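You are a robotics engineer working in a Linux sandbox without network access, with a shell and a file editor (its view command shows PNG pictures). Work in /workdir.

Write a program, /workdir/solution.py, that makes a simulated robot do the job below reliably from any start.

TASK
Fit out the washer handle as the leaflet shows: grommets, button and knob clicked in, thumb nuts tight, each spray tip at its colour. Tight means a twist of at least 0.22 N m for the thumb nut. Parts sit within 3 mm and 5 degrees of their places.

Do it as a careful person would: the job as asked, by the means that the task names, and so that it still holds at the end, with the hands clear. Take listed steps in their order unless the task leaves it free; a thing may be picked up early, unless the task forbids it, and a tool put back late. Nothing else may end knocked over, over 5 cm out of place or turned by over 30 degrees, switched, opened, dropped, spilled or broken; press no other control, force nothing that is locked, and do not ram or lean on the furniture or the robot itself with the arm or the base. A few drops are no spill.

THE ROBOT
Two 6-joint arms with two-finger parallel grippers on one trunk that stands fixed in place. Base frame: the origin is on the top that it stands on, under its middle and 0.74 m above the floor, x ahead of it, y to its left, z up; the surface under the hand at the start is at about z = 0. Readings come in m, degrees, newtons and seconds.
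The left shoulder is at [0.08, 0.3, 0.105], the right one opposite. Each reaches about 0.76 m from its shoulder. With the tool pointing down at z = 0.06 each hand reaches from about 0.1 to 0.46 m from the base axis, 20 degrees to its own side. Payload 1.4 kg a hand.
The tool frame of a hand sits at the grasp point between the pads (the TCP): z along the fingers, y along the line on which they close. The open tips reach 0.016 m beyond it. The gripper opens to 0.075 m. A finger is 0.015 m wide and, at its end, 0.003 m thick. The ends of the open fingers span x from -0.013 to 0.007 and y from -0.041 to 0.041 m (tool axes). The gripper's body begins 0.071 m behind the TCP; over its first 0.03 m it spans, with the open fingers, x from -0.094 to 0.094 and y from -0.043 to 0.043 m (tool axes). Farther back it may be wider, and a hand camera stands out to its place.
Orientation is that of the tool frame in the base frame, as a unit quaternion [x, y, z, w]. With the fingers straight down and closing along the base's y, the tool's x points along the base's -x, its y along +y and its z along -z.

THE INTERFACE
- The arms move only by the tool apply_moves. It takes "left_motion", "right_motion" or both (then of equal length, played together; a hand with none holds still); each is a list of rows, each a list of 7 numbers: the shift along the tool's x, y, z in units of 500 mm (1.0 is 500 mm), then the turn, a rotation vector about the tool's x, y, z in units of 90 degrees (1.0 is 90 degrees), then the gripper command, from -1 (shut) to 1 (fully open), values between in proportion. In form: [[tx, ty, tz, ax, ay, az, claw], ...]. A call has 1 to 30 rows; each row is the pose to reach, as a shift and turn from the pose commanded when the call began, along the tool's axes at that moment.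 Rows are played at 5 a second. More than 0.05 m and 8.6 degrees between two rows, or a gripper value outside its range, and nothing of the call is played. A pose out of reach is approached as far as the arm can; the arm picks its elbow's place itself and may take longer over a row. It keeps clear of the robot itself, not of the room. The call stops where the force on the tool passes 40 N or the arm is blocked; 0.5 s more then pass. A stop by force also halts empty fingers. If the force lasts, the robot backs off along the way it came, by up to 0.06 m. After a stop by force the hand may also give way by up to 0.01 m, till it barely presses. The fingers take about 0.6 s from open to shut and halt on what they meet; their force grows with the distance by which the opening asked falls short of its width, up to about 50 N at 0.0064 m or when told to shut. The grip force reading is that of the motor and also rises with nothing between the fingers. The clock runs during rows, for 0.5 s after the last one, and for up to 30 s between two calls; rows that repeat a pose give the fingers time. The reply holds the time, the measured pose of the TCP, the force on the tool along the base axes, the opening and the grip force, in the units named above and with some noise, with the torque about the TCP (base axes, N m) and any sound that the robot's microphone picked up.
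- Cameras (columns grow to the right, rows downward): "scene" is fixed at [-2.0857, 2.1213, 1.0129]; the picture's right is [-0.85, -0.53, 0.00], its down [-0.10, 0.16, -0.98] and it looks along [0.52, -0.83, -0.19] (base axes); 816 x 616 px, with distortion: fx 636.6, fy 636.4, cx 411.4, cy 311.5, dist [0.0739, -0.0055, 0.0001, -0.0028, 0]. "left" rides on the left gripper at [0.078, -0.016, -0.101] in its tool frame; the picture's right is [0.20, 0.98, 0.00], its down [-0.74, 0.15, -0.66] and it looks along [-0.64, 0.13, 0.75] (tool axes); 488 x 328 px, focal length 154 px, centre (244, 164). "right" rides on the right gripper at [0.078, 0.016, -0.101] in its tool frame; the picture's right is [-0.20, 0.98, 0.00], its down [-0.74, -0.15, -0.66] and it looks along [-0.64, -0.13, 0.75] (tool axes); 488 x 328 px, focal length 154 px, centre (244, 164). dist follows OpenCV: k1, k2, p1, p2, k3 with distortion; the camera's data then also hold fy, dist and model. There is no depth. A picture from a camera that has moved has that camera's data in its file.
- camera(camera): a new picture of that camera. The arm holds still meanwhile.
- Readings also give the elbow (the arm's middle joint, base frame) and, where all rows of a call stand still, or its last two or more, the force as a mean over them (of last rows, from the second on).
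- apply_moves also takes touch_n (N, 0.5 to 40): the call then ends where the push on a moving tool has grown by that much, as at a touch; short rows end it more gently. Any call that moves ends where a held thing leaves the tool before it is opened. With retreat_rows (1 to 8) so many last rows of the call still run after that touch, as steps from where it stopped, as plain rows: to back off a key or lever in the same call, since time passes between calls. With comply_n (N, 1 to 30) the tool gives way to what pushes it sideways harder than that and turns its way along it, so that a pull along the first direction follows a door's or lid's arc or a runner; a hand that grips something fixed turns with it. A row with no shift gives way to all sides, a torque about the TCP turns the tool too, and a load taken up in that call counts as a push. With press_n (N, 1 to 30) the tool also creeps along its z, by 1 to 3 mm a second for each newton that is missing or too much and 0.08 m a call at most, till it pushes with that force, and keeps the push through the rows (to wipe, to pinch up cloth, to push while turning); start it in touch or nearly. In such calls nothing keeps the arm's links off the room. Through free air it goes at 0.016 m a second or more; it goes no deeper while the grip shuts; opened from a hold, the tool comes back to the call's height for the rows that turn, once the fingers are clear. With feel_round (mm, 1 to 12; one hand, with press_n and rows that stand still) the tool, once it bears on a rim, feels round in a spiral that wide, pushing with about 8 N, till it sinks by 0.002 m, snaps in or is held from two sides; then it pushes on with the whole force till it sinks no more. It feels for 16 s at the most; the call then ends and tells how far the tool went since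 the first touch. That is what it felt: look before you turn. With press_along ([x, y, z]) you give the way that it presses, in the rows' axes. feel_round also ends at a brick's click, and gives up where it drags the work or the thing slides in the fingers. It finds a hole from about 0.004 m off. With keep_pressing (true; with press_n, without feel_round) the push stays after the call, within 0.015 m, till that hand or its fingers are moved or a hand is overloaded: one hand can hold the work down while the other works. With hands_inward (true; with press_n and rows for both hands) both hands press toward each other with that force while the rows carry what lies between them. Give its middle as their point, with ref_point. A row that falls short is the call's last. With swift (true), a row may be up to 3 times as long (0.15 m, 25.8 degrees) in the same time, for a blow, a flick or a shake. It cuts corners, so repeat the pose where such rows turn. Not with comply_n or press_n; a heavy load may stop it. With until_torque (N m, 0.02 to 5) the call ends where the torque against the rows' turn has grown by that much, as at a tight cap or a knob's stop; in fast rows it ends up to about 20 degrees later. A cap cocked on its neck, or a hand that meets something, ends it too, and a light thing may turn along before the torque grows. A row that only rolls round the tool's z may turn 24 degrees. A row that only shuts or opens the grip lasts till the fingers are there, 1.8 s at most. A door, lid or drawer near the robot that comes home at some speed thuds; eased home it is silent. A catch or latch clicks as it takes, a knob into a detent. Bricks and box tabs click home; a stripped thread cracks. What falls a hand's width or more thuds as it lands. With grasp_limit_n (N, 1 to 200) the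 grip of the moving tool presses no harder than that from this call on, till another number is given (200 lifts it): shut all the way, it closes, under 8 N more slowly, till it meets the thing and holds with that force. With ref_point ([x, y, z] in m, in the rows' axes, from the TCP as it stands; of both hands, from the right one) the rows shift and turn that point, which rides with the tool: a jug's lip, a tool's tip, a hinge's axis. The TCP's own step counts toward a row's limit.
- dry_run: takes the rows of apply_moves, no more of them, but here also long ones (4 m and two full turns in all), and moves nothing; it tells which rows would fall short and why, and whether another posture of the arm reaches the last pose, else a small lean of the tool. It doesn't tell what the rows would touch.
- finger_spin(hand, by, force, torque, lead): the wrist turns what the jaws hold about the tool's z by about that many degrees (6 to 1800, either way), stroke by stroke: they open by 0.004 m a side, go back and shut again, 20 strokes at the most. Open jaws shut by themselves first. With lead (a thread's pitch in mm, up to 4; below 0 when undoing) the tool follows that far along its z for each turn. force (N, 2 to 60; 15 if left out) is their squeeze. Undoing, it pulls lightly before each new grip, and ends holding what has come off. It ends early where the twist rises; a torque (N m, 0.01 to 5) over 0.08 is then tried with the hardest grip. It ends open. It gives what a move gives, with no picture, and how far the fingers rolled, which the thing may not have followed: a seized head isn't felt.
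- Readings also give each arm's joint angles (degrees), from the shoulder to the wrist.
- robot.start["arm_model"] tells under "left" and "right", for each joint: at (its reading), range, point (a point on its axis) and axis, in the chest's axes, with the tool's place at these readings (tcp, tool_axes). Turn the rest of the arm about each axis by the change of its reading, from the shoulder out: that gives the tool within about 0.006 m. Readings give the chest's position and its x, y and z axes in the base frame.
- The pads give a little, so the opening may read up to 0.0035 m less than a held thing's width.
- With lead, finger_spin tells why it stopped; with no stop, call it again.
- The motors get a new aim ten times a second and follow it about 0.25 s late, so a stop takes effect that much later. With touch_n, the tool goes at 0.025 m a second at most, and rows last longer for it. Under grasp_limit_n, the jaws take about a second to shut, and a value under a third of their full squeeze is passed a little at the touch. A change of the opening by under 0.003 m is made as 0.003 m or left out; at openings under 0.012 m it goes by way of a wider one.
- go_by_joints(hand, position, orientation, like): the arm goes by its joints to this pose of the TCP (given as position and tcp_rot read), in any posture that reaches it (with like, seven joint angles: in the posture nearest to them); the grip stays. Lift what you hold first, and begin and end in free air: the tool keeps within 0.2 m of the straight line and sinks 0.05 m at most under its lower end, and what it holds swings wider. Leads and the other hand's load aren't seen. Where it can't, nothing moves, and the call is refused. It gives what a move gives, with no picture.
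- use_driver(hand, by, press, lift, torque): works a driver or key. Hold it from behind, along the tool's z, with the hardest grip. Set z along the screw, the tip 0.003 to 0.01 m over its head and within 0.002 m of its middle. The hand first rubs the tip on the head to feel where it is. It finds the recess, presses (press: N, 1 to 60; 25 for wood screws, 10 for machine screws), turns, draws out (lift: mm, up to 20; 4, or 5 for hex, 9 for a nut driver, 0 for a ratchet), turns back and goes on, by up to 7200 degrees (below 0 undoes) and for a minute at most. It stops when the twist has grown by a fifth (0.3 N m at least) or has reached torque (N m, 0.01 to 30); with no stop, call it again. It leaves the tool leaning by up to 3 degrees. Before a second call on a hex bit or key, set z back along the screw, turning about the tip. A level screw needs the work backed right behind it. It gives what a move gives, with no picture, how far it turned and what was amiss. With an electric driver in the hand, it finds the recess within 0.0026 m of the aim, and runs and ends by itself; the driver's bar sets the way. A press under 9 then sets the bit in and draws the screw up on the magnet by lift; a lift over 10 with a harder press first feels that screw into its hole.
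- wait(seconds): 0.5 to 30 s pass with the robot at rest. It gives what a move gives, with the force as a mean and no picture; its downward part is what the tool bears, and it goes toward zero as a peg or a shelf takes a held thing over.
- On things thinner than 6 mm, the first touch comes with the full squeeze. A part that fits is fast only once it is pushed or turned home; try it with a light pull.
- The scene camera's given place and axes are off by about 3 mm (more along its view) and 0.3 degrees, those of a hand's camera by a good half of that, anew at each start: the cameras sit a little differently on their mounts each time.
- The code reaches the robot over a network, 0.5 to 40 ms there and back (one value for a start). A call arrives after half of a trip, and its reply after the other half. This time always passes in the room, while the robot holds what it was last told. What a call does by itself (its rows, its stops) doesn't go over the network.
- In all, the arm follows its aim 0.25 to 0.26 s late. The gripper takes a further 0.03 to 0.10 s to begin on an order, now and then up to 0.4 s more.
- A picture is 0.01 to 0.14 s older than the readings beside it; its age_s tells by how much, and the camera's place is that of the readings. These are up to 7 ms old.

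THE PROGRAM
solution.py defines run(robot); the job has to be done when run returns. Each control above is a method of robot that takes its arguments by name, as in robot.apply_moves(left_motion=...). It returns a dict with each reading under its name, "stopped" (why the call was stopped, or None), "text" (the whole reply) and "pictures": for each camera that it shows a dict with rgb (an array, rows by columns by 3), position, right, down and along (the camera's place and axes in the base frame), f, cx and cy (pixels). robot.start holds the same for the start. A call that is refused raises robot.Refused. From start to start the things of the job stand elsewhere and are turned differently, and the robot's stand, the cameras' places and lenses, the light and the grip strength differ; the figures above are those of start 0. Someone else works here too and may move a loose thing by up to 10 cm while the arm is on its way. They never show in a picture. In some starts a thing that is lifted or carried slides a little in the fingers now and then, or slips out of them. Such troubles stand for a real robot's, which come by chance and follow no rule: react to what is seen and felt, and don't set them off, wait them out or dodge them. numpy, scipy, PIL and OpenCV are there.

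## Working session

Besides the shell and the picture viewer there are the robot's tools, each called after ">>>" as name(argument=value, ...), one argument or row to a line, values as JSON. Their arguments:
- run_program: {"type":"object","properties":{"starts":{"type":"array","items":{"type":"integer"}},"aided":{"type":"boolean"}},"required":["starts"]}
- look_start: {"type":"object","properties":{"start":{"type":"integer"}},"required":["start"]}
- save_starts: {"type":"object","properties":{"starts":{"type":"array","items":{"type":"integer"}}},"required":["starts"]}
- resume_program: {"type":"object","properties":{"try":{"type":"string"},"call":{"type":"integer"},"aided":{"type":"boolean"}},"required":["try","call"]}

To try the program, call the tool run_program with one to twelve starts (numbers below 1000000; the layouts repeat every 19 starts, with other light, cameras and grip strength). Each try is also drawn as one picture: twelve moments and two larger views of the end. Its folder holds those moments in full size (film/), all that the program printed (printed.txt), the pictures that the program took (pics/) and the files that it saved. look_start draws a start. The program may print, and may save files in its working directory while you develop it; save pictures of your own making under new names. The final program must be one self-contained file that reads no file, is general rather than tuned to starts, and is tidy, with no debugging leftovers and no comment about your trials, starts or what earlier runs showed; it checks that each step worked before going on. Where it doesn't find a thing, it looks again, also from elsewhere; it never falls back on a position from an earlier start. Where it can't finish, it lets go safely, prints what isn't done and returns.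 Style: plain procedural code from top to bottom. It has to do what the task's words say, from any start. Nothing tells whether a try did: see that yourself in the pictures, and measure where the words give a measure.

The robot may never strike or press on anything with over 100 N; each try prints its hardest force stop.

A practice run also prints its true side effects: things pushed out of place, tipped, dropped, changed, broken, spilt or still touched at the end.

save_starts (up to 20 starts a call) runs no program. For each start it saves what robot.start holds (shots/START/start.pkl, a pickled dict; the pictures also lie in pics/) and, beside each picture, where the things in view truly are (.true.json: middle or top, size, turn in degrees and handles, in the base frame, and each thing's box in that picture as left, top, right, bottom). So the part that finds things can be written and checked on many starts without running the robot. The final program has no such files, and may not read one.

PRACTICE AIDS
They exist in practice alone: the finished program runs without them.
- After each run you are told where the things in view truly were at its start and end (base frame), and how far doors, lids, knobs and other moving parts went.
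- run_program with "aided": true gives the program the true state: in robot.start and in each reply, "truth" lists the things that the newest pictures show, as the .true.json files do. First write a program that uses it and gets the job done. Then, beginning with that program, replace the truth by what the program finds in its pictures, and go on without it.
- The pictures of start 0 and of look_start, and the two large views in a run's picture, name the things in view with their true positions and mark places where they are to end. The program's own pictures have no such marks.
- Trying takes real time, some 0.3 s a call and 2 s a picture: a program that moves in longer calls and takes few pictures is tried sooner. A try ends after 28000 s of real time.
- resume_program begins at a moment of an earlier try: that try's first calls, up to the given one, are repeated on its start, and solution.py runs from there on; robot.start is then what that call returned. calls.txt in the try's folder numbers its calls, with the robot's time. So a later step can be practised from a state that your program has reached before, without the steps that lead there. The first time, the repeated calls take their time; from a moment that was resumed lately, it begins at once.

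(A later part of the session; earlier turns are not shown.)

```bash
cd /workdir; cat src/p5_find.py src/p6_plan.py
```

```text
# ---------------------------------------------------------------- telling paints apart

# For each coloured paint: its hue and that hue's leeway in degrees, and the least saturation.
HUES = {RED: (27, 13, 0.55), YELLOW: (77, 14, 0.75), GREEN: (164, 17, 0.5), BLUE: (-106, 22, 0.35),
        ORANGE: (50, 10, 0.82), LIME: (122, 20, 0.5), BRASS: (82, 35, 0.25)}
# How much it tells against an edge that the same paint lies on its other side too.
DISTINCT = np.array([0.9, 0.9, 0.9, 0.0, 0.9, 0.7, 0.9, 0.5, 0.0, 0.5, 0.0, 0.0, 0.0], np.float32)
MAT_SPOTS = np.array([(x, y, BOARD_Z) for x in np.arange(-0.13, 0.17, 0.02) for y in np.arange(-0.42, 0.42, 0.02)
                      if abs(y) > 0.22])


def ramp(x, low, high):
    return np.clip((x - low) / (high - low), 0, 1)


def balance_colours(views):
    """Learn each camera's white from the grey mat."""
    for arm in job.arms:
        greys = []
        for view in [view for view in views if view.arm is arm]:
            pixels, depth = project(view, MAT_SPOTS)
            seen = in_sight(view, pixels, depth) & ~hidden(MAT_SPOTS, view.pose[:3, 3], FIXTURE)
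            if seen.sum() > 30:
                greys.append(np.median(sample(view.image, pixels[seen][None])[0], 0))
        arm.white = np.float32(np.median(greys, 0) if greys else [145] * 3)


def paint_maps(view):
    """One map for each paint of how like it each pixel is, stacked one under the other."""
    if view.maps is None:
        r, g, b = cv2.split(view.image / view.arm.white + np.float32(0.03))
        light = (r + g + b) / 3
        saturation, hue = cv2.cartToPolar((r - g) / light, ((r + g) / 2 - b) / light)
        maps, glare = np.ones((len(PAINTS), *light.shape), np.float32), 1 + 1.5 * ramp(light, 0.8, 1.4)
        for paint, (middle, leeway, least) in HUES.items():
            maps[paint] = ramp(np.abs(wrap(hue - middle * DEG)), 1.3 * leeway * DEG, 0.7 * leeway * DEG)
            maps[paint] *= ramp(saturation * glare, 0.7 * least, 1.15 * least) * ramp(light, 0.08, 0.16)
        maps[BLACK] = ramp(light, 0.68, 0.42) * ramp(saturation * light, 0.125, 0.065)
        maps[HOLE] = ramp(light, 0.8, 0.35)
        maps[WHITE] = maps[GREY] = ramp(saturation, 0.22, 0.11) * ramp(light, 0.2, 0.4)
        maps[STEEL] = ramp(saturation, 0.9, 0.5)
        view.maps = (maps * 255).astype(np.uint8).reshape(-1, light.shape[1])
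    return view.maps


def edge_merit(view, left, right, paints):
    """From 0 to 1, how much the pixels either side of edges (rows) look like the edges' paints."""
    maps = paint_maps(view)
    inside, outside = sample(view.image, left) / view.arm.white, sample(view.image, right) / view.arm.white
    level = (inside + outside) @ np.full(3, 1 / 6, np.float32) + 0.15
    darker = (outside - inside) @ np.full(3, 0.577, np.float32)
    contrast = np.where(paints[:, :1] == HOLE, darker, np.where(paints[:, 1:] == HOLE, -darker, norm(inside - outside)))
    merit = ramp(contrast / level, 0.04, 0.22)
    for here, there, paint, beside in ((left, right, *paints.T), (right, left, *paints.T[::-1])):
        offset = np.c_[0 * paint, paint * len(view.image)][:, None].astype(np.float32)
        merit = merit * sample(maps, here + offset) / 255
        merit = merit * (1 - (DISTINCT[paint] * (beside == OTHER))[:, None] * sample(maps, there + offset) / 255)
    return merit


# ---------------------------------------------------------------- fitting a part's pose


def drawn(view, edges, pose):
    """The pixels, normals and depths of a part's edges."""
    pixels, depth = project(view, apply(pose, edges[:, :3]))
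    along = unit(project(view, apply(pose, edges[:, :3] + 1e-4 * edges[:, 3:6]))[0] - pixels)
    return pixels, along[:, ::-1] * [1, -1], depth


def trace(view, kind, pose, covers, reach):
    """Search across a part's edges, as far as the reach in metres."""
    edges, paints = outline(view, kind, pose, covers)
    pixels, normals, depth = drawn(view, edges, pose)
    keep = in_sight(view, pixels, depth)
    if keep.sum() < 6:
        return None
    edges, paints, pixels, normals = edges[keep], paints[keep], pixels[keep], normals[keep]
    scale = view.f / np.median(depth[keep])
    reach = np.ceil(np.clip(reach * scale, 1.5, 9))
    offsets = np.arange(-reach - 1, reach + 1.01, 0.5)
    grid = pixels[:, None] + offsets[:, None] * normals[:, None]
    profile = sample(view.image, grid, cv2.INTER_CUBIC)
    slope, grid, offsets = norm(profile[:, 2:] - profile[:, :-2]), grid[:, 2:-2], offsets[2:-2]
    apart = np.clip(0.0014 * scale, 1.1, 2.0) * normals[:, None]
    merit = edge_merit(view, grid + apart, grid - apart, paints)
    left, mid, right = slope[:, :-2], slope[:, 1:-1], slope[:, 2:]
    score = (mid >= left) & (mid >= right)
    score = score * np.sqrt(mid) * merit * np.exp(-(offsets / reach) ** 2 * 0.8)
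    best = (np.arange(len(edges)), score.argmax(1))
    offset = offsets[best[1]] + 0.25 * (left - right)[best] / np.minimum((left - 2 * mid + right)[best], -1e-6)
    return Record(points=edges[:, :3], pixels=pixels + normals * offset[:, None], normals=normals, reach=reach,
                  scale=scale, merit=merit[best] * (score[best] > 0), paints=paints,
                  worth=np.where(paints[:, 0] == paints[:, 1], 0.4, 1.0) * np.where((paints == HOLE).any(1), 1.5, 1.0))


def fit_part(views, kind, pose, spread, covers=FIXTURE, reaches=(0.004, 0.0025, 0.0015, 0.001)):
    """Fit a pose, known within the spread, to pictures. Gives it with its share of matching edges.

    Each picture may be a little out of place, most of all along its line of sight.
    """
    middle, count, doubts = frame(kind.middle), 6 + 3 * len(views), [np.diag(np.square(spread))]
    start = pose = pose @ middle
    for view in views:
        sight = (pose[:3, 3] - view.pose[:3, 3]) * 0.0004 / kind.radius
        loose = 1e-5 if len(views) == 1 else 0.0006 if view.fitted else 0.0015
        doubts.append(np.outer(sight, sight) + np.eye(3) * loose ** 2)
    prior, slips = np.linalg.inv(block_diag(*doubts)), np.zeros((len(views), 3))
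    for reach in reaches:
        traces = [trace(view, kind, shifted(pose, slip) @ inverse(middle), covers, reach) for view, slip in zip(views, slips)]
        for _ in range(2):
            H, g, hits, total = prior.copy(), prior @ np.r_[step_between(pose, start), -slips.ravel()], 0.0, 0.0
            for k, (view, found) in enumerate(zip(views, traces)):
                if found:
                    points = apply(pose, found.points - kind.middle)
                    miss, gradient = edge_misses(view, points + slips[k], found.pixels, found.normals)
                    J = np.zeros((len(miss), count))
                    J[:, :3] = J[:, 6 + 3 * k:9 + 3 * k] = gradient
                    J[:, 3:6] = cross(points - pose[:3, 3], gradient)
                    weights = found.merit * found.worth / (1 + (miss / (0.33 * found.reach)) ** 2) / (0.4 * found.reach) ** 2
                    H, g = H + J.T @ (J * weights[:, None]), g + J.T @ (weights * miss)
                    close = np.exp(-(miss / (0.45 + 0.0005 * found.scale)) ** 2)
                    hits += np.sum(found.worth * ramp(found.merit, 0, 0.5) * close) * found.scale / 1000
                    total += found.worth.sum() * found.scale / 1000
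            step = np.linalg.solve(H, g)
            pose, slips = nudged(pose, step[:6]), slips + step[6:].reshape(-1, 3)
    return Record(kind=kind, pose=pose @ inverse(middle), share=hits / (total + 3), rank=hits / (total + 3), seen=total)


# ---------------------------------------------------------------- searching for parts

STANDING = np.r_[0.005, 0.005, 0.0008, 0.7 * DEG, 0.7 * DEG, 20 * DEG]
LYING = np.r_[0.005, 0.005, 0.003, 15 * DEG, 15 * DEG, 20 * DEG]


def middle_of(part):
    return apply(part.pose, part.kind.middle)


def tilt_of(pose):
    return np.arccos(np.clip(pose[2, 2], -1, 1))


def drop_height(points):
    """How far sets of points have to rise, or to sink, to rest on the bench or the fixture."""
    return (floor_under(points) - points[..., 2]).max(-1)


def postures(kind, upright):
    """Turns of a part in which it may lie about."""
    leaning = [] if kind.turns == 1 else [np.array([np.sin(a), 0, np.cos(a)]) for a in np.array([25, 48, 135]) * DEG]
    for up in [UP] if upright else kind.rests[1:] + leaning:
        count = 24 if kind.turns == 1 else 12 if abs(up[2]) < 0.99 else 36 // kind.turns // 3 * 6 if kind.turns else 1
        for k in range(count if kind.turns != 6 or abs(up[2]) < 0.99 else 2):
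            yield rot_z(2 * np.pi * k / count) @ aligning(up, UP)


def scan(views, kind, place, span, upright):
    """Try a part's outline in many poses round a place. Gives the best for each turn of it, best first."""
    pitch = 0.004 if kind.turns == 1 else 0.0025
    steps = np.arange(-np.ceil(span / pitch), np.ceil(span / pitch) + 1) * pitch
    shifts = np.array([(x, y, 0) for x in steps for y in steps if np.hypot(x, y) <= span + pitch / 2])
    rack = norm(place[:2] - rack_holes()).min() < span + 0.005 and kind in TIPS and upright
    results = []
    for axes in postures(kind, upright):
        pose = frame([*place[:2], 0], axes) @ frame(-kind.middle)
        if kind.turns == 1:
            shifts[:, 2] = floor_under(place + shifts) - apply(pose, kind.skin)[:, 2].min()
        else:
            shifts[:, 2] = drop_height(apply(pose, kind.skin[::2]) + shifts[:, None] * [1, 1, 0])
        if rack:
            shifts[norm((place + shifts)[:, None, :2] - rack_holes()).min(1) < 0.004, 2] -= 0.016
        typical, sums, counts = np.median(shifts[:, 2]) * UP, np.zeros(len(shifts)), np.full(len(shifts), 6.0)
        for view in views:
            edges, paints = outline(view, kind, shifted(pose, typical))
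            edges, paints = edges[::1 + len(edges) // 60], paints[::1 + len(edges) // 60]
            normals = drawn(view, edges, shifted(pose, typical))[1]
            pixels, depth = project(view, apply(pose, edges[:, :3])[:, None] + shifts)
            seen = in_sight(view, pixels, depth)
            apart = normals[:, None] * np.maximum(0.7 * pitch * view.f / np.maximum(depth[..., None], 0.03), 1.2)
            sums += np.sum(edge_merit(view, pixels + apart, pixels - apart, paints) * seen, 0)
            counts += seen.sum(0)
        best = np.argmax(sums / counts)
        results.append((sums[best] / counts[best], shifted(pose, shifts[best])))
    return sorted(results, key=lambda result: -result[0])


def views_of(place, radius, views, count=3):
    """The pictures that show a place best, and from different sides."""
    points, ranked = place + radius * np.vstack([np.eye(3), -np.eye(3)[:2], [0, 0, 0]]) * [1, 1, 0.5], []
    for view in views:
        pixels, depth = project(view, points)
        seen = (in_sight(view, pixels, depth) & ~hidden(points, view.pose[:3, 3], FIXTURE)).mean()
        if seen > 0.45:
            ranked.append([seen ** 2 / np.sqrt(depth[-1] * norm(place - view.pose[:3, 3])), view])
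    chosen = []
    while ranked and len(chosen) < count:
        chosen.append(ranked.pop(int(np.argmax([value for value, _ in ranked])))[1])
        for entry in ranked:
            entry[0] *= min(1, 0.5 + norm(unit(entry[1].pose[:3, 3] - place) - unit(chosen[-1].pose[:3, 3] - place)))
    return chosen


def identify(views, kinds, place, span, covers, enough=0.72):
    """The kind and pose that explain best what lies near a place."""
    fits = []
    for upright, kind in itertools.product((True, False), kinds):
        near = views_of(place, kind.radius, views)
        if not near or not upright and any(fit.share > enough for fit in fits):
            continue
        guesses = scan(near, kind, place, span + 0.015 * (kind.turns == 1), upright)[:2 if upright else 5]
        for pose in [pose for rough, pose in guesses if rough > 0.13]:
            flat = abs(pose[2, 2]) > 0.999
            fits.append(fit_part(near, kind, pose, STANDING if flat else LYING, covers))
            fits[-1].rank += 0.05 * flat + 0.02 * upright
            if flat and 0.2 < fits[-1].share < 0.85:
                fits.append(fit_part(near, kind, fits[-1].pose, LYING * [1, 1, 2, 1, 1, 1], covers,
                                     (0.006, 0.005, 0.004, 0.0025, 0.0015, 0.001)))
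    best = max(fits, key=lambda fit: fit.rank, default=None)
    if best and best.kind is KNOB:
        best.pose = knob_way_up(views_of(place, KNOB.radius, views), best.pose, covers)
    return best


def knob_way_up(views, pose, covers):
    """Only its hole tells the knob's ends apart."""
    poses, holes = [pose, pose @ frame(2 * KNOB.middle, rot_x(np.pi))], [[], []]
    for view, k in itertools.product(views, (0, 1)):
        found = trace(view, KNOB, poses[k], covers, 0.0015)
        holes[k] += list(found.merit[(found.paints == HOLE).any(1)]) if found else []
    seen = [np.sum(np.array(merits) - 0.45) for merits in holes]
    return poses[int(seen[1] > seen[0])]


def oddness(view):
    """Where grey and white pixels differ from their like nearby, as they don't on the bare mat."""
    grey = cv2.erode(np.split(paint_maps(view), len(PAINTS))[GREY], np.ones((3, 3), np.uint8)).astype(np.float32) / 255
    light = np.log(cv2.GaussianBlur((view.image / view.arm.white).mean(2), (0, 0), 0.7) + 0.1)
    weight, first, second = [cv2.GaussianBlur(grey * light ** k, (0, 0), 3) for k in range(3)]
    return ramp(np.sqrt(np.maximum(second * weight - first ** 2, 0)) / (weight + 0.15), 0.02, 0.08)


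def darkness(view):
    """Where a picture is darker than round about, as black parts are on the dark panel."""
    light = view.image.mean(2).astype(np.uint8)
    return ramp(cv2.GaussianBlur(light, (0, 0), 1.5) / (cv2.medianBlur(light, 61) + np.float32(1)), 0.92, 0.72)


def places_of(paint, views, spots, known):
    """Where the pictures agree that something of a paint lies, likeliest first."""
    votes, weights = np.zeros(len(spots)), np.full(len(spots), 0.25)
    for view in views:
        eye, (pixels, depth) = view.pose[:3, 3], project(view, spots)
        seen = np.flatnonzero(in_sight(view, pixels, depth) & (norm(spots - eye) < 0.45))
        seen = seen[~hidden(spots[seen], eye, FIXTURE + known, -0.001)]
        if len(seen):
            like = cv2.GaussianBlur(np.split(paint_maps(view), len(PAINTS))[paint], (0, 0), 2.0)
            like = sample(like, pixels[seen][:, None])[:, 0] / 255
            if paint in (WHITE, GREY):
                behind = eye + (spots[seen] - eye) * ((eye[2] - BOARD_Z) / (eye[2] - spots[seen, 2]))[:, None]
                on_mat = distance_to(BOARD, behind) < 0.004
                like = np.where(on_mat, sample(oddness(view), pixels[seen][:, None])[:, 0], like)
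            if paint == BLACK:
                behind = eye + (spots[seen] - eye) * ((eye[2] - PANEL_Z) / (eye[2] - spots[seen, 2]))[:, None]
                like *= np.where(distance_to(PANEL, behind) < 0.002, sample(darkness(view), pixels[seen][:, None])[:, 0], 1)
            weight = np.minimum(0.2 / norm(spots[seen] - eye), 1.5) ** 2
            votes[seen] += weight * like
            weights[seen] += weight
    votes, places = votes / weights, []
    while votes.max() > 0.3 and len(places) < 24:
        near = norm(spots[:, :2] - spots[votes.argmax(), :2]) < 0.014
        places.append(np.average(spots[near], 0, votes[near] ** 4))
        votes[norm(spots[:, :2] - places[-1][:2]) < 0.02] = 0
    return places


def solids_of(parts):
    return [solid for part in parts for solid in placed(part.kind.solids, part.pose)]


def others_of(part):
    return solids_of([other for other in job.parts if other.pose is not None and other is not part])


def overlaps(fit, others):
    return gap_of(apply(fit.pose, fit.kind.centre)[None], np.zeros(1), solids_of(others)) < 0.003 or any(
        norm(middle_of(fit) - middle_of(other)) < 0.012 for other in others)


def find_parts(views, regions):
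    """Search pictures for the missing parts within some regions."""
    spots = np.array([(x, y, z) for region in regions for x in np.arange(*region[:2], 0.006)
                      for y in np.arange(*region[2:], 0.006) for z in (0.009, 0.024)])
    spots[:, 2] += floor_under(spots)
    spots = spots[gap_of(spots[:, None], np.zeros(1), BACKDROP) > 0]
    wanted = [part for part in job.parts if part is not job.left.held and part is not job.right.held]
    for paint in (LIME, RED, BLUE, YELLOW, GREEN, ORANGE, BLACK, GREY, WHITE):
        kinds = [part.kind for part in wanted if part.pose is None
                 and (part.kind.paint == paint or part.kind is BUTTON and paint == RED)]
        known = [part for part in job.parts if part.pose is not None]
        covers, fits = solids_of(known), []
        for place in places_of(paint, views, spots, covers) if kinds else []:
            sure = [fit for fit in fits if fit.share > 0.66]
            if len(sure) >= len(kinds):
                break
            if gap_of(place[None], np.zeros(1), solids_of(sure)) > 0.01:
                fit = identify(views, list({kind.name: kind for kind in kinds}.values()), place, 0.009, FIXTURE + covers)
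                fits += [fit] if fit and fit.share > 0.4 and not overlaps(fit, known + sure) else []
        for fit in sorted(fits, key=lambda fit: -fit.rank):
            part = next((part for part in wanted if part.kind is fit.kind and part.pose is None), None)
            if part and not overlaps(fit, known):
                part.pose, part.last = fit.pose, None
                part.sure = fit.share > 0.62 and tilt_of(fit.pose) < 3 * DEG and fit.kind is not KNOB
                known.append(part)
# ---------------------------------------------------------------- ways to hold a part

# Where each kind may be gripped, in mm: the point, the line of closing, the width, the depth on the pads and a cost.
X, Y = (1, 0, 0), (0, 1, 0)
PLATE_HOLDS = [((x, 0, 4.5), Y, 32, 3, 1.0) for x in (-10, 15)]
HOLDS = {GROMMET.name: [((0, 0, 11.5), Y, 27, 3.5, 0)], NUT.name: [((0, 0, 11.5), Y, 29.6, 5.5, 0)],
         BUTTON.name: [((0, 0, 14), Y, 27, 3.5, 0)], KNOB.name: [((0, 0, 9), Y, 30, 6, 0)],
         CLEANER.name: [((0, 0, 29), Y, 15, 7, 0)],
         **{tip.name: [((0, 0, 24.5), Y, 20.6, 6, 0), ((0, 0, 8), Y, 11, 3.5, 1)] for tip in TIPS},
         HOOK.name: [((59, 0, 40), Y, 31.6, 12, 0), ((69, 8, 51.5), X, 30, 5, 1), ((69, -8, 51.5), X, 30, 5, 1)]
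         + PLATE_HOLDS,
         HOLDER.name: [((58, 0, 36), Y, 42.6, 12, 0), ((58, 17.4, 42), X, 10, 3.5, 1), ((58, -17.4, 42), X, 10, 3.5, 1)]
         + PLATE_HOLDS}
SPARE_WIDTH = 0.011
SLIM = TIPS + [CLEANER]


def grips_of(kind):
    """All poses in the tool frame in which a part can sit between the pads, with their widths and costs."""
    if not hasattr(kind, "grips"):
        grips = []
        for point, closing, width, depth, cost in HOLDS[kind.name]:
            depths = [(depth, 0.0)] + [(2.5, 0.6)] * (3.5 < depth < 10)
            for sign, angle, (depth, extra) in itertools.product((1, -1)[:1 + (kind.turns == 1)], range(0, 360, 8), depths):
                y = sign * np.array(closing, float)
                z = turn(y * angle * DEG) @ -UP
                axes = np.c_[cross(y, z), y, z]
                tool = frame(np.array(point) / 1000 - axes @ [0.001, 0, FINGER_END - depth / 1000], axes)
                hand = hand_balls(1, width / 1000 + 0.002)
                if gap_of(apply(tool, hand[:, :3]), hand[:, 3], kind.solids) > -0.0004:
                    grips.append((inverse(tool), width / 1000, cost + extra))
        kind.grips, kind.widths, kind.grip_costs = map(np.array, zip(*grips))
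    return kind.grips


def spun(pose, count):
    """A pose turned round the part's own axis in so many even steps."""
    return np.array([pose @ frame([0, 0, 0], rot_z(2 * np.pi * k / count)) for k in range(count)])


def tool_costs(arm, tools, widths, solids, strict):
    """How awkward each tool pose is to work in; infinite where it is out of reach or lacks room."""
    costs = np.full(len(tools), np.inf)
    lean, slant = np.arccos(np.clip(-tools[:, 2, 2], -1, 1)), np.abs(tools[:, 2, 1])
    ok = np.flatnonzero((lean < 65 * DEG) & (slant < 0.45))
    q = rough_joints(arm, tools[ok])
    spare = np.minimum(joint_room(q), joint_room(rough_joints(arm, shifted_up(tools[ok], 0.035))) + 2 * DEG)
    able = spare > (5 if strict else 0.5) * DEG
    ok, q, spare = ok[able], q[able], spare[able]
    costs[ok] = ((lean[ok] / (32 * DEG)) ** 2 + (slant[ok] / 0.25) ** 2 + 4 * DEG / spare + (q[:, 4] / (45 * DEG)) ** 2
                 + (q[:, 5] / (130 * DEG)) ** 2 + ramp(q[:, 2], -25 * DEG, -65 * DEG) ** 2 * 3)
    for failed in arm.failures:
        alike = (norm(tools[ok, :3, 3] - failed[:3, 3]) < 0.025) & (np.sum(tools[ok, :3, :3] * failed[:3, :3], (1, 2)) > 2.88)
        costs[ok] += 2 * alike
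    for width in np.unique(widths[ok]):
        some = ok[widths[ok] == width]
        gaps = room(arm, tools[some], width + SPARE_WIDTH, solids, limit=0.012, tips=0.004)
        costs[some] += np.where(gaps > (0.002 if strict else -0.002), (0.004 / np.maximum(gaps, 0.0015)) ** 2, np.inf)
    return costs


def shifted_up(poses, rise):
    return poses + rise * np.outer([0, 0, 1, 0], [0, 0, 0, 1])


def reach_table(arm, part, poses, strict=True):
    """The tool poses and costs for each pose of a part (rows) and each grip on it (columns), or the grip it is held in."""
    if arm.held is part:
        grips, widths = arm.grip[None], np.array([round(arm.width, 3)])
    else:
        grips, widths = grips_of(part.kind), part.kind.widths
    tools = poses[:, None] @ np.linalg.inv(grips)[None]
    costs = tool_costs(arm, tools.reshape(-1, 4, 4), np.tile(widths, len(poses)), surroundings(arm, part), strict)
    return tools, costs.reshape(tools.shape[:2])


def pick_poses(kind, pose):
    """A part's pose in all the turns round its axis that look the same."""
    return spun(pose, kind.turns) if kind.turns else spun(frame(pose[:3, 3], levelled(pose[:3, :3])), 24)


def levelled(axes):
    """Axes turned round their own z until their y is level."""
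    return axes @ rot_z(np.arctan2(axes[2, 1], axes[2, 0]) if abs(axes[2, 2]) < 0.995 else 0)


def seat_poses(part):
    return spun(part.seat, 1 if part.kind.turns == 1 else 36)


def seat_costs(arm, part, strict=True):
    """The costs of fitting a part in each turn of its seat, where a leaning tool counts double."""
    tools, costs = reach_table(arm, part, shifted_up(seat_poses(part), 0.002), strict)
    return costs + (np.arccos(np.clip(-tools[..., 2, 2], -1, 1)) / (32 * DEG)) ** 2


def stations(part):
    """Free flat places to set a part down at: one handy for each arm and one for both."""
    spots = np.array([(x, y, 0.0) for x in np.arange(-0.2, 0.15, 0.012) for y in np.arange(-0.42, 0.43, 0.012)])
    rim = circle(0, 0, 0, part.kind.radius + 0.012, 0.008)[:, :3]
    floors = floor_under(spots[:, None] + rim)
    spots[:, 2] = floor_under(spots)
    spots = spots[(floors == spots[:, 2:]).all(1) & (spots[:, 2] < BOARD_Z + 0.001)]
    solids = [solid for solid in surroundings(job.left, part) if solid is not BENCH and solid is not BOARD]
    gaps = gap_of((spots + 0.02 * UP)[:, None], np.zeros(1), solids, 0.12) - part.kind.radius
    far = [np.abs(norm(spots - apply(base_frame(arm.model), [0.06, 0.3 * arm.side, 0])) - 0.35) for arm in job.arms]
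    crowding = np.where(gaps > 0.022, np.maximum(0.07 - gaps, 0) * 3, np.inf) + 0.03 * (spots[:, 2] < BOARD_Z)
    return [spots[k] for k in {np.argmin(way + crowding) for way in (*far, np.maximum(*far))}]


def landing(kind, tilt):
    """The tilt, in whole degrees, in which a turned part comes to rest if it is let go at another."""
    angles = np.arange(181) * DEG
    heights = -((kind.skin - kind.centre) @ [np.sin(angles), 0 * angles, np.cos(angles)]).min(0)
    tilt = int(np.clip(tilt, 0, 180))
    for _ in range(60):
        first = max(tilt - 4, 0)
        tilt = first + int(heights[first:tilt + 5].argmin())
    return tilt


def releases(kind, pose):
    """The ways up in which a part may be let go, each with the way up in which it then comes to rest."""
    if kind.turns == 1:
        return [(up, up) for up in kind.rests if up[2] == 1 or abs(up[2]) < 0.55 and tilt_of(pose) > 100 * DEG]
    pairs = {(tilt, landing(kind, tilt)) for tilt in range(0, 181, 12)
             if abs(landing(kind, tilt + 9) - landing(kind, tilt - 9)) < 25}
    pairs |= {(rest, rest) for _, rest in pairs}
    return [[rot_y(tilt * DEG) @ UP for tilt in pair] for pair in sorted(pairs) if pair[1] > 0 or kind not in SLIM]


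def standing_at(kind, spot, axes):
    pose = frame(spot, axes) @ frame(-kind.middle)
    return shifted(pose, (spot[2] - apply(pose, kind.skin)[:, 2].min()) * UP)


def stopovers(part, origin):
    """Poses in which a part may be let go on its way. Those that end in the same rest have the same state."""
    kind, options = part.kind, []
    for (n, spot), (up, rest), yaw in itertools.product(enumerate(stations(part)), releases(kind, origin), range(0, 360, 30)):
        pose, end = [standing_at(kind, spot, rot_z(yaw * DEG) @ aligning(way, UP)) for way in (up, rest)]
        options.append(Record(pose=pose, rest=end, depth=0.0, cost=(norm(up - rest) / 0.55) ** 2,
                              state=(n, *rest.round(2), yaw * (kind.turns == 1 or abs(rest[2]) < 0.99))))
    for n, hole in enumerate(rack_holes() if kind in SLIM else []):
        depth = kind.solids[-2 if kind in TIPS else 1].low[2]
        pose = frame([*hole, RACK_Z - depth])
        if gap_of(apply(pose, kind.middle)[None], np.zeros(1), others_of(part)) > 0.02:
            options += [Record(pose=T, rest=T, depth=depth, cost=0.0, state=("rack", n)) for T in spun(pose, 12)]
    return options


def turns_at(kind, pose):
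    """The turns of a part round its axis that a grip planned for a stopover can have."""
    return spun(pose, 1 if kind.turns == 1 else 2)


def plan_move(part, strict=True):
    """The cheapest way to bring a part to its seat. Gives the first leg: arm, grip, tool pose and where to."""
    kind = part.kind
    picks = [reach_table(arm, part, pick_poses(kind, part.pose), strict) for arm in job.arms]
    starts = np.array([costs.min(0) + kind.grip_costs + 0.2 * arm.parked for arm, (_, costs) in zip(job.arms, picks)])
    seats = np.array([seat_costs(arm, part, strict).min(0) for arm in job.arms])
    totals, chosen = starts + seats, []
    options = stopovers(part, part.pose) if totals.min() > 5.5 and np.isfinite(starts.min()) else []
    if options:
        poses = np.array([turns_at(kind, option.pose) for option in options])
        tables = np.array([reach_table(arm, part, poses.reshape(-1, 4, 4))[1].reshape(*poses.shape[:2], -1).min(1)
                           for arm in job.arms])
        costs, names = np.array([option.cost for option in options]), [option.state for option in options]
        states, ends = np.array([names.index(name) for name in names]), seats
        for _ in range(3):
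            onward = np.full(len(options), np.inf)
            np.minimum.at(onward, states, np.where(costs < 1e-6, (tables + kind.grip_costs + ends[:, None]).min((0, 2)), np.inf))
            legs = tables + (onward[states] + costs + 3)[:, None]
            ends = np.minimum(seats, legs.min(1))
        legs = legs + starts[:, None]
        if legs.min() < totals.min():
            best = np.unravel_index(legs.argmin(), legs.shape)[1]
            totals, chosen = legs[:, best], [option for option in options if option.state == options[best].state]
    if not np.isfinite(totals.min()):
        return plan_move(part, False) if strict else None
    side, grip = np.unravel_index(totals.argmin(), totals.shape)
    tools, costs = picks[side]
    return Record(arm=job.arms[side], tool=tools[costs[:, grip].argmin(), grip], grip=kind.grips[grip],
                  width=kind.widths[grip], stopovers=chosen, cost=totals.min() + 10 * (not strict))


def make_parts():
    """The parts in the leaflet's order, each with its seat."""
    seats = [(GROMMET, hole, -0.007) for hole in TIP_HOLES]
    seats += [(BUTTON, BUTTON_HOLE, -0.01), (KNOB, SPINDLE, 0.001), (HOOK, (STUD_X, STUD_Y), 0.0),
              (HOLDER, (STUD_X, -STUD_Y), 0.0), (NUT, (STUD_X, STUD_Y), 0.0078), (NUT, (STUD_X, -STUD_Y), 0.0078)]
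    seats += [(tip, hole, -0.008) for tip, hole in zip(TIPS, TIP_HOLES)] + [(CLEANER, CLEANER_HOLE, -0.0177)]
    return [Record(kind=kind, seat=frame([*place, PANEL_Z + height]), pose=None, last=None, origin=None,
                   sure=False, pushes=0, turned=0.0, fitted=False)
            for kind, place, height in seats]
```

```bash
cd /workdir; cat src/p7_work.py
```

```text
# ---------------------------------------------------------------- keeping track of the loose parts

# Regions of the bench, each as x from, x to, y from, y to.
BESIDE_HANDLE = [(-0.23, 0.25, 0.2, 0.53), (-0.23, 0.25, -0.51, -0.2)]
ROUND_HANDLE = [(-0.25, 0.22, -0.2, 0.2)]
OUTSKIRTS = [(-0.33, 0.33, 0.53, 0.66), (-0.33, 0.2, -0.66, -0.51), (-0.33, -0.23, -0.53, 0.53), (0.25, 0.33, 0.2, 0.53)]


def lose(part):
    part.last, part.pose, part.fitted = middle_of(part), None, False


def refit(part, views):
    """Fit a loose part to new pictures, starting from where it was."""
    spread = STANDING if tilt_of(part.pose) < 3 * DEG else LYING * [0.6, 0.6, 0.4, 0.4, 0.4, 0.5]
    return fit_part(views, part.kind, part.pose, spread, FIXTURE + others_of(part))


def take_stock(regions, first_views=()):
    """Look over some regions, forget the parts that are gone from their places and find the missing ones."""
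    job.unexplored = [box(*region, 0, 0.075) for region in regions]
    views = [*first_views] + [view for region in regions for view in survey(spots_in(region[:2], region[2:]))]
    job.unexplored = []
    if first_views:
        balance_colours(views)
    for part in job.parts:
        near = part.pose is not None and not part.fitted and views_of(middle_of(part), part.kind.radius, views)
        if near and not in_seat(part):
            fit = refit(part, near)
            if fit.seen > 30 and fit.share < 0.3:
                lose(part)
    find_parts(views, regions)
    note("stock", len(views), "missing", [part.kind.name for part in job.parts if part.pose is None], end=True)


def search_near(place):
    x, y = np.clip(place[:2], [-0.2, -0.55], [0.15, 0.55])
    take_stock([(x - 0.125, x + 0.125, y - 0.125, y + 0.125)])


def close_views(place, radius):
    """Two pictures of a place from close by and from different sides."""
    targets, views = place + circle(0, 0, 0, radius, 1)[::2, :3], []

    def merit(arm, poses, seen):
        ways = unit((poses @ arm.mount)[:, :3, 3] - place)
        apart = [norm(ways - unit(view.pose[:3, 3] - place)) / 0.8 for view in views]
        return seen.mean(1) * (seen > 0).mean(1) * np.min(apart + [np.ones(len(ways))], 0)

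    for _ in range(4):
        view = len(views) < 2 and look_from(*best_view(job.arms, targets, merit, (0.12, 0.2))[1:])
        views += [view] if view else []
    return views


def examine(part):
    """Make sure from close by how a loose part lies."""
    place, kind = middle_of(part), part.kind
    views, covers = close_views(place, kind.radius), FIXTURE + others_of(part)
    part.sure = True
    if views:
        fits = [identify(views, [kind], place, 0.012, covers, 0.8)] + [refit(part, views)] * (kind is not KNOB)
        fit = max(filter(None, fits), key=lambda fit: fit.rank, default=None)
        note("examine", kind.name, *(["%.2f" % fit.share, middle_of(fit) * 1e3, "t%.0f" % (tilt_of(fit.pose) / DEG)] if fit else []), view=views[-1], tag="exam", fit=fit and (kind.name, fit.pose), end=True)
        if fit and fit.share > 0.42:
            part.pose = fit.pose
        else:
            lose(part)


# ---------------------------------------------------------------- picking up and setting down

# How far a part may be from where it is thought to be: when just gripped, when carried, and after a slip.
GRIPPED = np.r_[0.0015, 0.0015, 0.0004, [2.5 * DEG] * 3]
CARRIED = np.r_[0.0006, 0.0006, 0.0004, [1.5 * DEG] * 3]
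SLIPPED = np.r_[0.0006, 0.0006, 0.003, [4 * DEG] * 3]
# A grommet stays round only in a very light grip.
RUBBER_OPENING = 0.0248


def held_pose(arm):
    return tool_pose(arm) @ arm.grip


def see_in_hand(arm, learn=True):
    """Take a picture and measure how the held part sits between the pads. Gives whether it is there."""
    if arm.held is None:
        return False
    kind, view = arm.held.kind, look(arm, learn)
    tool, start, covers = tool_pose(arm), held_pose(arm), FIXTURE + others_of(arm.held)
    fits = [fit_part([view], kind, start, CARRIED, covers)]
    moved = norm(middle_of(fits[0]) - apply(start, kind.middle)) > 0.0012
    fits[0].rank += -0.04 if moved else 0.1
    for pitch, slide in itertools.product((0, -12, 12, -26, 26), (0, -0.004, 0.004)):
        if pitch == 0 and moved or max(fit.share for fit in fits) < 0.5:
            swing = frame([0, 0, 0.011], rot_y(pitch * DEG)) @ frame([0, 0, -0.011])
            fits.append(fit_part([view], kind, shifted(tool @ swing @ arm.grip, slide * UP), SLIPPED, covers))
            fits[-1].rank -= 0.002 * abs(pitch)
    fit = max(fits, key=lambda fit: fit.rank)
    note("hand %.2f" % fit.share, *[(middle_of(fit) - apply(start, kind.middle)) * 1e3, "%.0f" % (norm(step_between(start, fit.pose)[3:]) / DEG)] * int(fit is not fits[0] or norm(middle_of(fit) - apply(start, kind.middle)) > 0.0006), *["SLIP"] * (fit is not fits[0]), view=view, tag="hand", fit=(kind.name, fit.pose))
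    if fit.share > 0.3:
        arm.grip = inverse(tool) @ fit.pose
    return fit.share > 0.3


def jaws(arm, opening):
    """Set the jaws with the arm relaxed, so that it neither drags the part nor jumps when it lets go."""
    play(arm, [arm.q] * 2, opening)


def back_off(arm, rise=0.04):
    return move_straight(arm, shifted(tool_pose(arm), rise * UP))


def let_go(arm):
    arm.held = None
    play(arm, [arm.q] * 2)
    set_grip(arm, arm.width + SPARE_WIDTH + 0.002)
    back_off(arm)


def pick_up(part, move):
    """Look at a part once more from close by, grip it and lift it. Gives whether it is in the hand."""
    arm, kind = move.arm, part.kind
    arm.failures.append(move.tool)
    if not use(arm) or not travel(arm, shifted(move.tool, 0.04 * UP), move.width + SPARE_WIDTH + 0.003):
        note("NO WAY to pick")
        return False
    view = look(arm)
    fit = refit(part, [view])
    note("pick", kind.name, arm.name, "%.1f" % move.cost, "lean%.0f" % (np.arccos(-move.tool[2, 2]) / DEG), "%.2f" % fit.share, (middle_of(fit) - middle_of(part)) * 1e3, view=view, tag="pick", fit=(kind.name, fit.pose))
    if fit.share < 0.4 and fit.seen > 20:
        part.sure = False
        examine(part)
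        return False
    turned = fit.pose[:3, :3] @ part.pose[:3, :3].T if kind.turns else aligning(part.pose[:3, 2], fit.pose[:3, 2])
    tool = frame(middle_of(fit), turned) @ frame(-middle_of(part)) @ move.tool
    part.pose = fit.pose
    if approach(arm, tool):
        settle(arm, tool, tries=8)
    miss = step_between(tool, tool_pose(arm))[:3]
    there = norm(miss[:2]) < 0.004 and -0.0045 < miss[2] < 0.0025
    note("e", miss * 1e3)
    if there:
        jaws(arm, RUBBER_OPENING if kind is GROMMET else 0.0)
        note("w%.1f" % (arm.width * 1e3))
    if not there or abs(arm.width - move.width) > 0.006:
        set_grip(arm, move.width + SPARE_WIDTH)
        back_off(arm)
        part.sure = False
        return False
    view = look(arm, False)
    grip = inverse(tool_pose(arm)) @ tool @ move.grip
    grip = shifted(grip, [0, (apply(move.grip, kind.centre) - apply(grip, kind.centre))[1], 0])
    fit = fit_part([view], kind, tool_pose(arm) @ grip, GRIPPED, FIXTURE + others_of(part))
    note("grip %.2f" % fit.share, (middle_of(fit) - apply(tool_pose(arm) @ grip, kind.middle)) * 1e3, view=view, tag="grip", fit=(kind.name, fit.pose))
    arm.grip = inverse(tool_pose(arm)) @ fit.pose if fit.share > 0.4 else grip
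    arm.held, part.origin, part.pose = part, part.pose, None
    back_off(arm, 0.035)
    if arm.held:
        arm.failures.pop()
    return arm.held is part


def lower(arm, point, height):
    """Bring a point of the tool to a height with the shoulder alone, so that nothing else slips."""
    return adjust(arm, touchdown(arm, point, height)[0] - arm.q)


def enter(arm, seat, depth):
    """Line the held part up over its hole or post and lower it until it has entered."""
    kind, entry = arm.held.kind, shifted(seat, depth * UP)
    keyed = kind.turns == 1
    enough = 0.0025 if kind is GROMMET else 0.0033 if keyed or kind is NUT else 0.0048
    if not travel(arm, poses_of(arm, [over(arm, entry @ inverse(arm.grip), 0.01)])[0]):
        note("NO WAY to enter")
        return False
    misses = 0
    for _ in range(10):
        if not see_in_hand(arm):
            return False
        aim = shifted(entry, rot_z(2.4 * misses) @ [0.0005 * np.sqrt(max(misses - 1, 0)), 0, 0])
        off = settle(arm, aim @ inverse(arm.grip), arm.grip[:3, 3], 0.007, 0.0003, 0.003, 2 * DEG, 0.5 * DEG * keyed, 8)
        if off > 0.001:
            note("OFF %.1f" % (off * 1e3))
            continue
        lower(arm, arm.grip[:3, 3], entry[2, 3] - 2.3 * enough)
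        see_in_hand(arm, False)
        rise, misses = held_pose(arm)[2, 3] - entry[2, 3], misses + 1
        note("enter", (held_pose(arm)[:3, 3] - entry[:3, 3]) * 1e3, "t%.1f" % (tilt_of(held_pose(arm)) / DEG))
        if rise < -enough or not arm.held:
            return arm.held is not None
        if not keyed and rise < 0.007:
            # It rests on the rim, which tells how far from the camera it really is.
            sight = arm.grip[:3, 3] - camera_mount(arm)[:3, 3]
            arm.grip = shifted(arm.grip, -0.8 * rise * sight / (tool_pose(arm)[2, :3] @ sight))
        lower(arm, arm.grip[:3, 3], entry[2, 3] + 0.008)
    return False


def set_down(arm, options):
    """Let the held part go in the handiest of some stopovers. Gives whether that worked."""
    part = arm.held
    poses = np.array([turns_at(part.kind, option.pose) for option in options])
    costs = reach_table(arm, part, shifted_up(poses.reshape(-1, 4, 4), 0.002), False)[1].reshape(poses.shape[:2])
    k, n = np.unravel_index(np.argmin(costs + [[option.cost] for option in options]), costs.shape)
    option, pose = options[k], poses[k, n]
    note("down", *option.state[:2] if option.state else "O", pose[:3, 3] * 1e3, "t%.0f" % (tilt_of(pose) / DEG), "%.1f" % costs[k, n])
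    if not np.isfinite(costs[k, n]):
        return False
    if option.depth:
        there = enter(arm, pose, option.depth)
    else:
        there = travel(arm, shifted(pose, 0.025 * UP) @ inverse(arm.grip))
        see_in_hand(arm)
    if not there or not arm.held:
        arm.failures.append(pose @ inverse(arm.grip))
        return False
    approach(arm, pose @ inverse(arm.grip))
    if held_pose(arm)[2, 3] > pose[2, 3] + 0.0015:
        lower(arm, arm.grip[:3, 3], pose[2, 3])
    let_go(arm)
    part.pose, part.sure = option.rest @ inverse(option.pose) @ pose, option.cost == 0 and tilt_of(pose) < DEG
    return True


def put_aside(arm):
    """Free the hand of its part: at a stopover, or else where the part came from."""
    for attempt in range(4):
        if arm.held:
            origin = shifted(arm.held.origin, 0.002 * UP)
            back = [Record(pose=T, rest=T, depth=0.0, cost=8.0, state=None) for T in pick_poses(arm.held.kind, origin)]
            options = [option for option in stopovers(arm.held, origin) if option.rest[2, 2] > -0.9]
            for option in options:
                option.cost += 6 * (option.rest[2, 2] < 0.9)
            set_down(arm, options + back)


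# ---------------------------------------------------------------- fitting

CLICKING = [GROMMET, BUTTON, KNOB]
NUT_TRAVEL = 0.006


def entry_depth(part):
    """How far a part still has to sink when it first meets its hole or its post."""
    kind = part.kind
    if kind.turns == 1 or kind is NUT:
        return PANEL_Z + 0.021 - part.seat[2, 3]
    return 0.011 if kind is KNOB else 0.016 if kind in TIPS else PANEL_Z - part.seat[2, 3]


def in_seat(part):
    """Whether a part stands in its hole or on its post, if not yet all the way down."""
    off = part.pose[:3, 3] - part.seat[:3, 3]
    turned = part.kind.turns == 1 and part.pose[0, 0] < np.cos(5 * DEG)
    return norm(off[:2]) < 0.003 and off[2] < entry_depth(part) - 0.0015 and tilt_of(part.pose) < 9 * DEG and not turned


def see_in_seat(part, views):
    """Fit a part to pictures of its seat. Gives how far above the seat it is, or None if it isn't in it."""
    if not views:
        return None
    slack = 0.0007 if part.kind.turns == 1 else 0.00025
    spread, covers = np.r_[slack, slack, 0.003, 2 * DEG, 2 * DEG, 15 * DEG], FIXTURE + others_of(part)
    starts = [shifted(part.seat, rise * UP) for rise in np.arange(0, entry_depth(part) + 0.002, 0.004)]
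    starts += [start @ frame([0, 0, 0], rot_z(30 * DEG)) for start in starts if part.kind is NUT]
    fit = max((fit_part(views, part.kind, start, spread, covers) for start in starts), key=lambda fit: fit.share)
    rise = fit.pose[2, 3] - part.seat[2, 3]
    note("seen%d %.2f" % (len(views), fit.share), (fit.pose[:3, 3] - part.seat[:3, 3]) * 1e3, "t%.0f" % (tilt_of(fit.pose) / DEG), view=views[0], tag="done", fit=(part.kind.name, fit.pose))
    if fit.share < 0.33 or rise < -0.003 or not in_seat(Record(kind=part.kind, pose=fit.pose, seat=part.seat)):
        return None
    part.pose = fit.pose
    return rise


def check_seat(part, views, limit=0.0018):
    """As see_in_seat, but with a second look from elsewhere unless the part shows to be down to the limit."""
    rise = see_in_seat(part, views)
    if rise is None or rise > limit:
        rise = see_in_seat(part, close_views(apply(part.seat, part.kind.middle), part.kind.radius))
    return rise


def snapped():
    return [word for word in job.heard if word in ("snap", "pop")][-1:] == ["snap"]


def press(arm, tool, point, forces):
    """Push down harder and harder until something snaps home, then ease off."""
    for force in forces:
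        if snapped() or not play(arm, [pushing(arm, tool, force, point)] * 2):
            break
        note("%d:%.1f" % (force, (tool_pose(arm)[2, 3] - tool[2, 3]) * 1e3))
        if force == forces[0]:
            tool = shifted(tool, np.clip(tool_pose(arm)[2, 3] - tool[2, 3], -0.003, 0.008) * UP)
    play(arm, [joints_for(arm, tool)] * 2)
    note(*job.heard)


def insert(arm):
    """Put the held part into its seat, press it and let it go. Gives whether it went in."""
    part, kind = arm.held, arm.held.kind
    costs = seat_costs(arm, part, False)
    seat = seat_poses(part)[costs.argmin()]
    if not np.isfinite(costs.min()) or not enter(arm, seat, entry_depth(part)):
        arm.failures.append(seat @ inverse(arm.grip))
        note("NOT ENTERED %.1f" % costs.min())
        return False
    seat = shifted(seat, (NUT_TRAVEL if kind is NUT else 0.002 if kind is GROMMET else 0) * UP)
    forces = (4, 9, 13, 17) if kind is KNOB else (4, 8) if kind in TIPS else (2,) if kind is GROMMET else (4,)
    for twist in np.array([0, 1.5, -1.5, 3, -3, 5, -5]) * DEG:
        tool = seat @ frame([0, 0, 0], rot_z(twist)) @ inverse(arm.grip)
        if twist:
            move_straight(arm, shifted(tool, 0.013 * UP), 0.004)
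            settle(arm, shifted(tool, 0.013 * UP), arm.grip[:3, 3], across=0.001, height=0.003, yaw=0.4 * DEG)
        move_straight(arm, tool, 0.004)
        press(arm, tool, apply(held_pose(arm), kind.centre), forces)
        if kind.turns != 1 or not see_in_hand(arm) or apply(held_pose(arm), [0.03, 0, 0])[2] < seat[2, 3] + 0.004:
            break
    part.pose, part.last = seat, None
    let_go(arm)
    return True


def push_home(part):
    """Press a part down in its seat with the fingertips."""
    top, rise = apply(part.seat, part.kind.height * UP), max(part.pose[2, 3] - part.seat[2, 3], 0)
    turns = [tool_axes(heading * DEG, pitch * DEG) for heading in range(0, 360, 15) for pitch in (-12, 0, 12, 24, 36)]
    tools = np.array([frame(top + 0.008 * UP - axes @ [0.0005, 0, 0.008], axes) for axes in turns])
    width = 0.015 if part.kind is GROMMET else 0.004
    costs = np.array([tool_costs(arm, tools, np.full(len(tools), width - SPARE_WIDTH), surroundings(arm, part), True)
                      + arm.parked for arm in job.arms])
    side, k = np.unravel_index(costs.argmin(), costs.shape)
    arm, tool = job.arms[side], tools[k]
    arm.failures.append(tool)
    if np.isfinite(costs.min()) and use(arm) and travel(arm, shifted(tool, (0.014 + rise) * UP), width):
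        look(arm)
        if settle(arm, tool, (0, 0, FINGER_END), 0.01 + rise, 0.0008, 0.004) < 0.003:
            lower(arm, (0, 0, 0), tool[2, 3])
            note("push")
            press(arm, tool, top, (5, 11, 16, 20, 24, 28)[:5 + part.pushes] if part.kind in CLICKING else (4, 8, 12))
        back_off(arm)
    part.pushes += 1
    if snapped():
        arm.failures.pop()


# ---------------------------------------------------------------- turning a thumb nut

NUT_OPENING, THREAD_PITCH, FREE_TURNS, TIGHT_TWIST = 0.046, 0.001, 5.1, 0.38


def turning_tool(part, heading, rise):
    """The tool on a nut, leaning so that the wrist stands over the stud and the fingers clear the bracket."""
    axes = tool_axes(heading, np.arctan2(*-HAND_LINK[::2]))
    return frame(part.seat[:3, 3] + (rise + 0.012) * UP - axes @ [0, 0, 0.011], axes)


def plan_strokes(part):
    """The arm, the heading at which each stroke begins and the stroke's length, a multiple of the nut's lobes."""
    headings, plans = np.arange(0, -480, -10) * DEG, []
    tools = np.array([turning_tool(part, heading, 0.0) for heading in headings])
    for arm in job.arms:
        solids = surroundings(arm, part)
        costs = tool_costs(arm, tools, np.full(len(tools), NUT_OPENING - SPARE_WIDTH), solids, True) + arm.parked
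        costs[room(arm, tools, NUT_OPENING, solids, tips=0.006) < 0.006] = np.inf
        plans += [(costs[k:k + count + 1].max() + 18 / count, arm, headings[k], count * 10 * DEG)
                  for k in range(36) for count in (6, 12)]
    return min(plans, key=lambda plan: plan[0])


def twist_of(arm):
    """The clockwise twist that the wrist puts on what it holds, from how far it trails its aim."""
    return (-step_between(chain(arm.side, arm.q)[2], chain(arm.side, arm.aim)[2])[5] - 0.9 * DEG) * STIFFNESS[5]


def stroke(arm, part, heading, length, rise, twists):
    """Turn the held nut clockwise, in smaller steps as it nears its seat and once it bites.

    Gives by how much the twist has grown over that of the free nut, or None if the arm was stopped.
    """
    angle, free, grown = 0.0, np.median(twists) if len(twists) > 5 else 0.0, [0.0, 0.0]
    stride = length if part.turned + length < FREE_TURNS * 2 * np.pi else 20 * DEG
    while angle < length - 1e-6 and min(grown[-2:]) < TIGHT_TWIST:
        step = min(stride if grown[-1] < 0.14 else 4 * DEG, length - angle)
        angles = np.linspace(angle, angle + step, 2 + int(step / (7.6 * DEG)))[1:]
        part.turned += step
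        if not follow(arm, [turning_tool(part, heading - a, rise) for a in angles]):
            return None
        twists.append(twist_of(arm))
        angle, grown = angle + step, grown + [twists[-1] - free]
    note("%.2f" % grown[-1])
    return min(grown[-2:])


def tighten(part):
    """Run a nut down its stud, stroke by stroke. Gives whether it came tight."""
    cost, arm, heading, length = plan_strokes(part)
    rise, twist, twists = max(NUT_TRAVEL - THREAD_PITCH * part.turned / (2 * np.pi), 0), None, []
    note("strokes", arm.name, "%.1f %.0f %.0f" % (cost, heading / DEG, length / DEG))
    start = turning_tool(part, heading, rise)
    if np.isfinite(cost) and use(arm) and travel(arm, shifted(start, 0.03 * UP), NUT_OPENING):
        look(arm)
        approach(arm, start)
        for count in range(int(9 * 2 * np.pi / length)):
            if settle(arm, turning_tool(part, heading, rise), across=0.003, height=0.003) > 0.005:
                break
            jaws(arm, 0.0)
            twist = stroke(arm, part, heading, length, rise, twists) if arm.width > 0.026 else None
            jaws(arm, NUT_OPENING)
            if twist is None or twist >= TIGHT_TWIST:
                break
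            if count % 4 == 3:
                look(arm)
            rise = max(rise - THREAD_PITCH * length / (2 * np.pi), 0)
            if not follow(arm, [turning_tool(part, heading - a, rise) for a in np.arange(length, -1e-6, -7.5 * DEG)[1:]]):
                break
        back_off(arm)
        note("free %.2f" % np.median(twists or [0]))
    if twist is None or twist < TIGHT_TWIST:
        arm.failures.append(turning_tool(part, heading - length / 2, 0.0))
        return False
    return True
```

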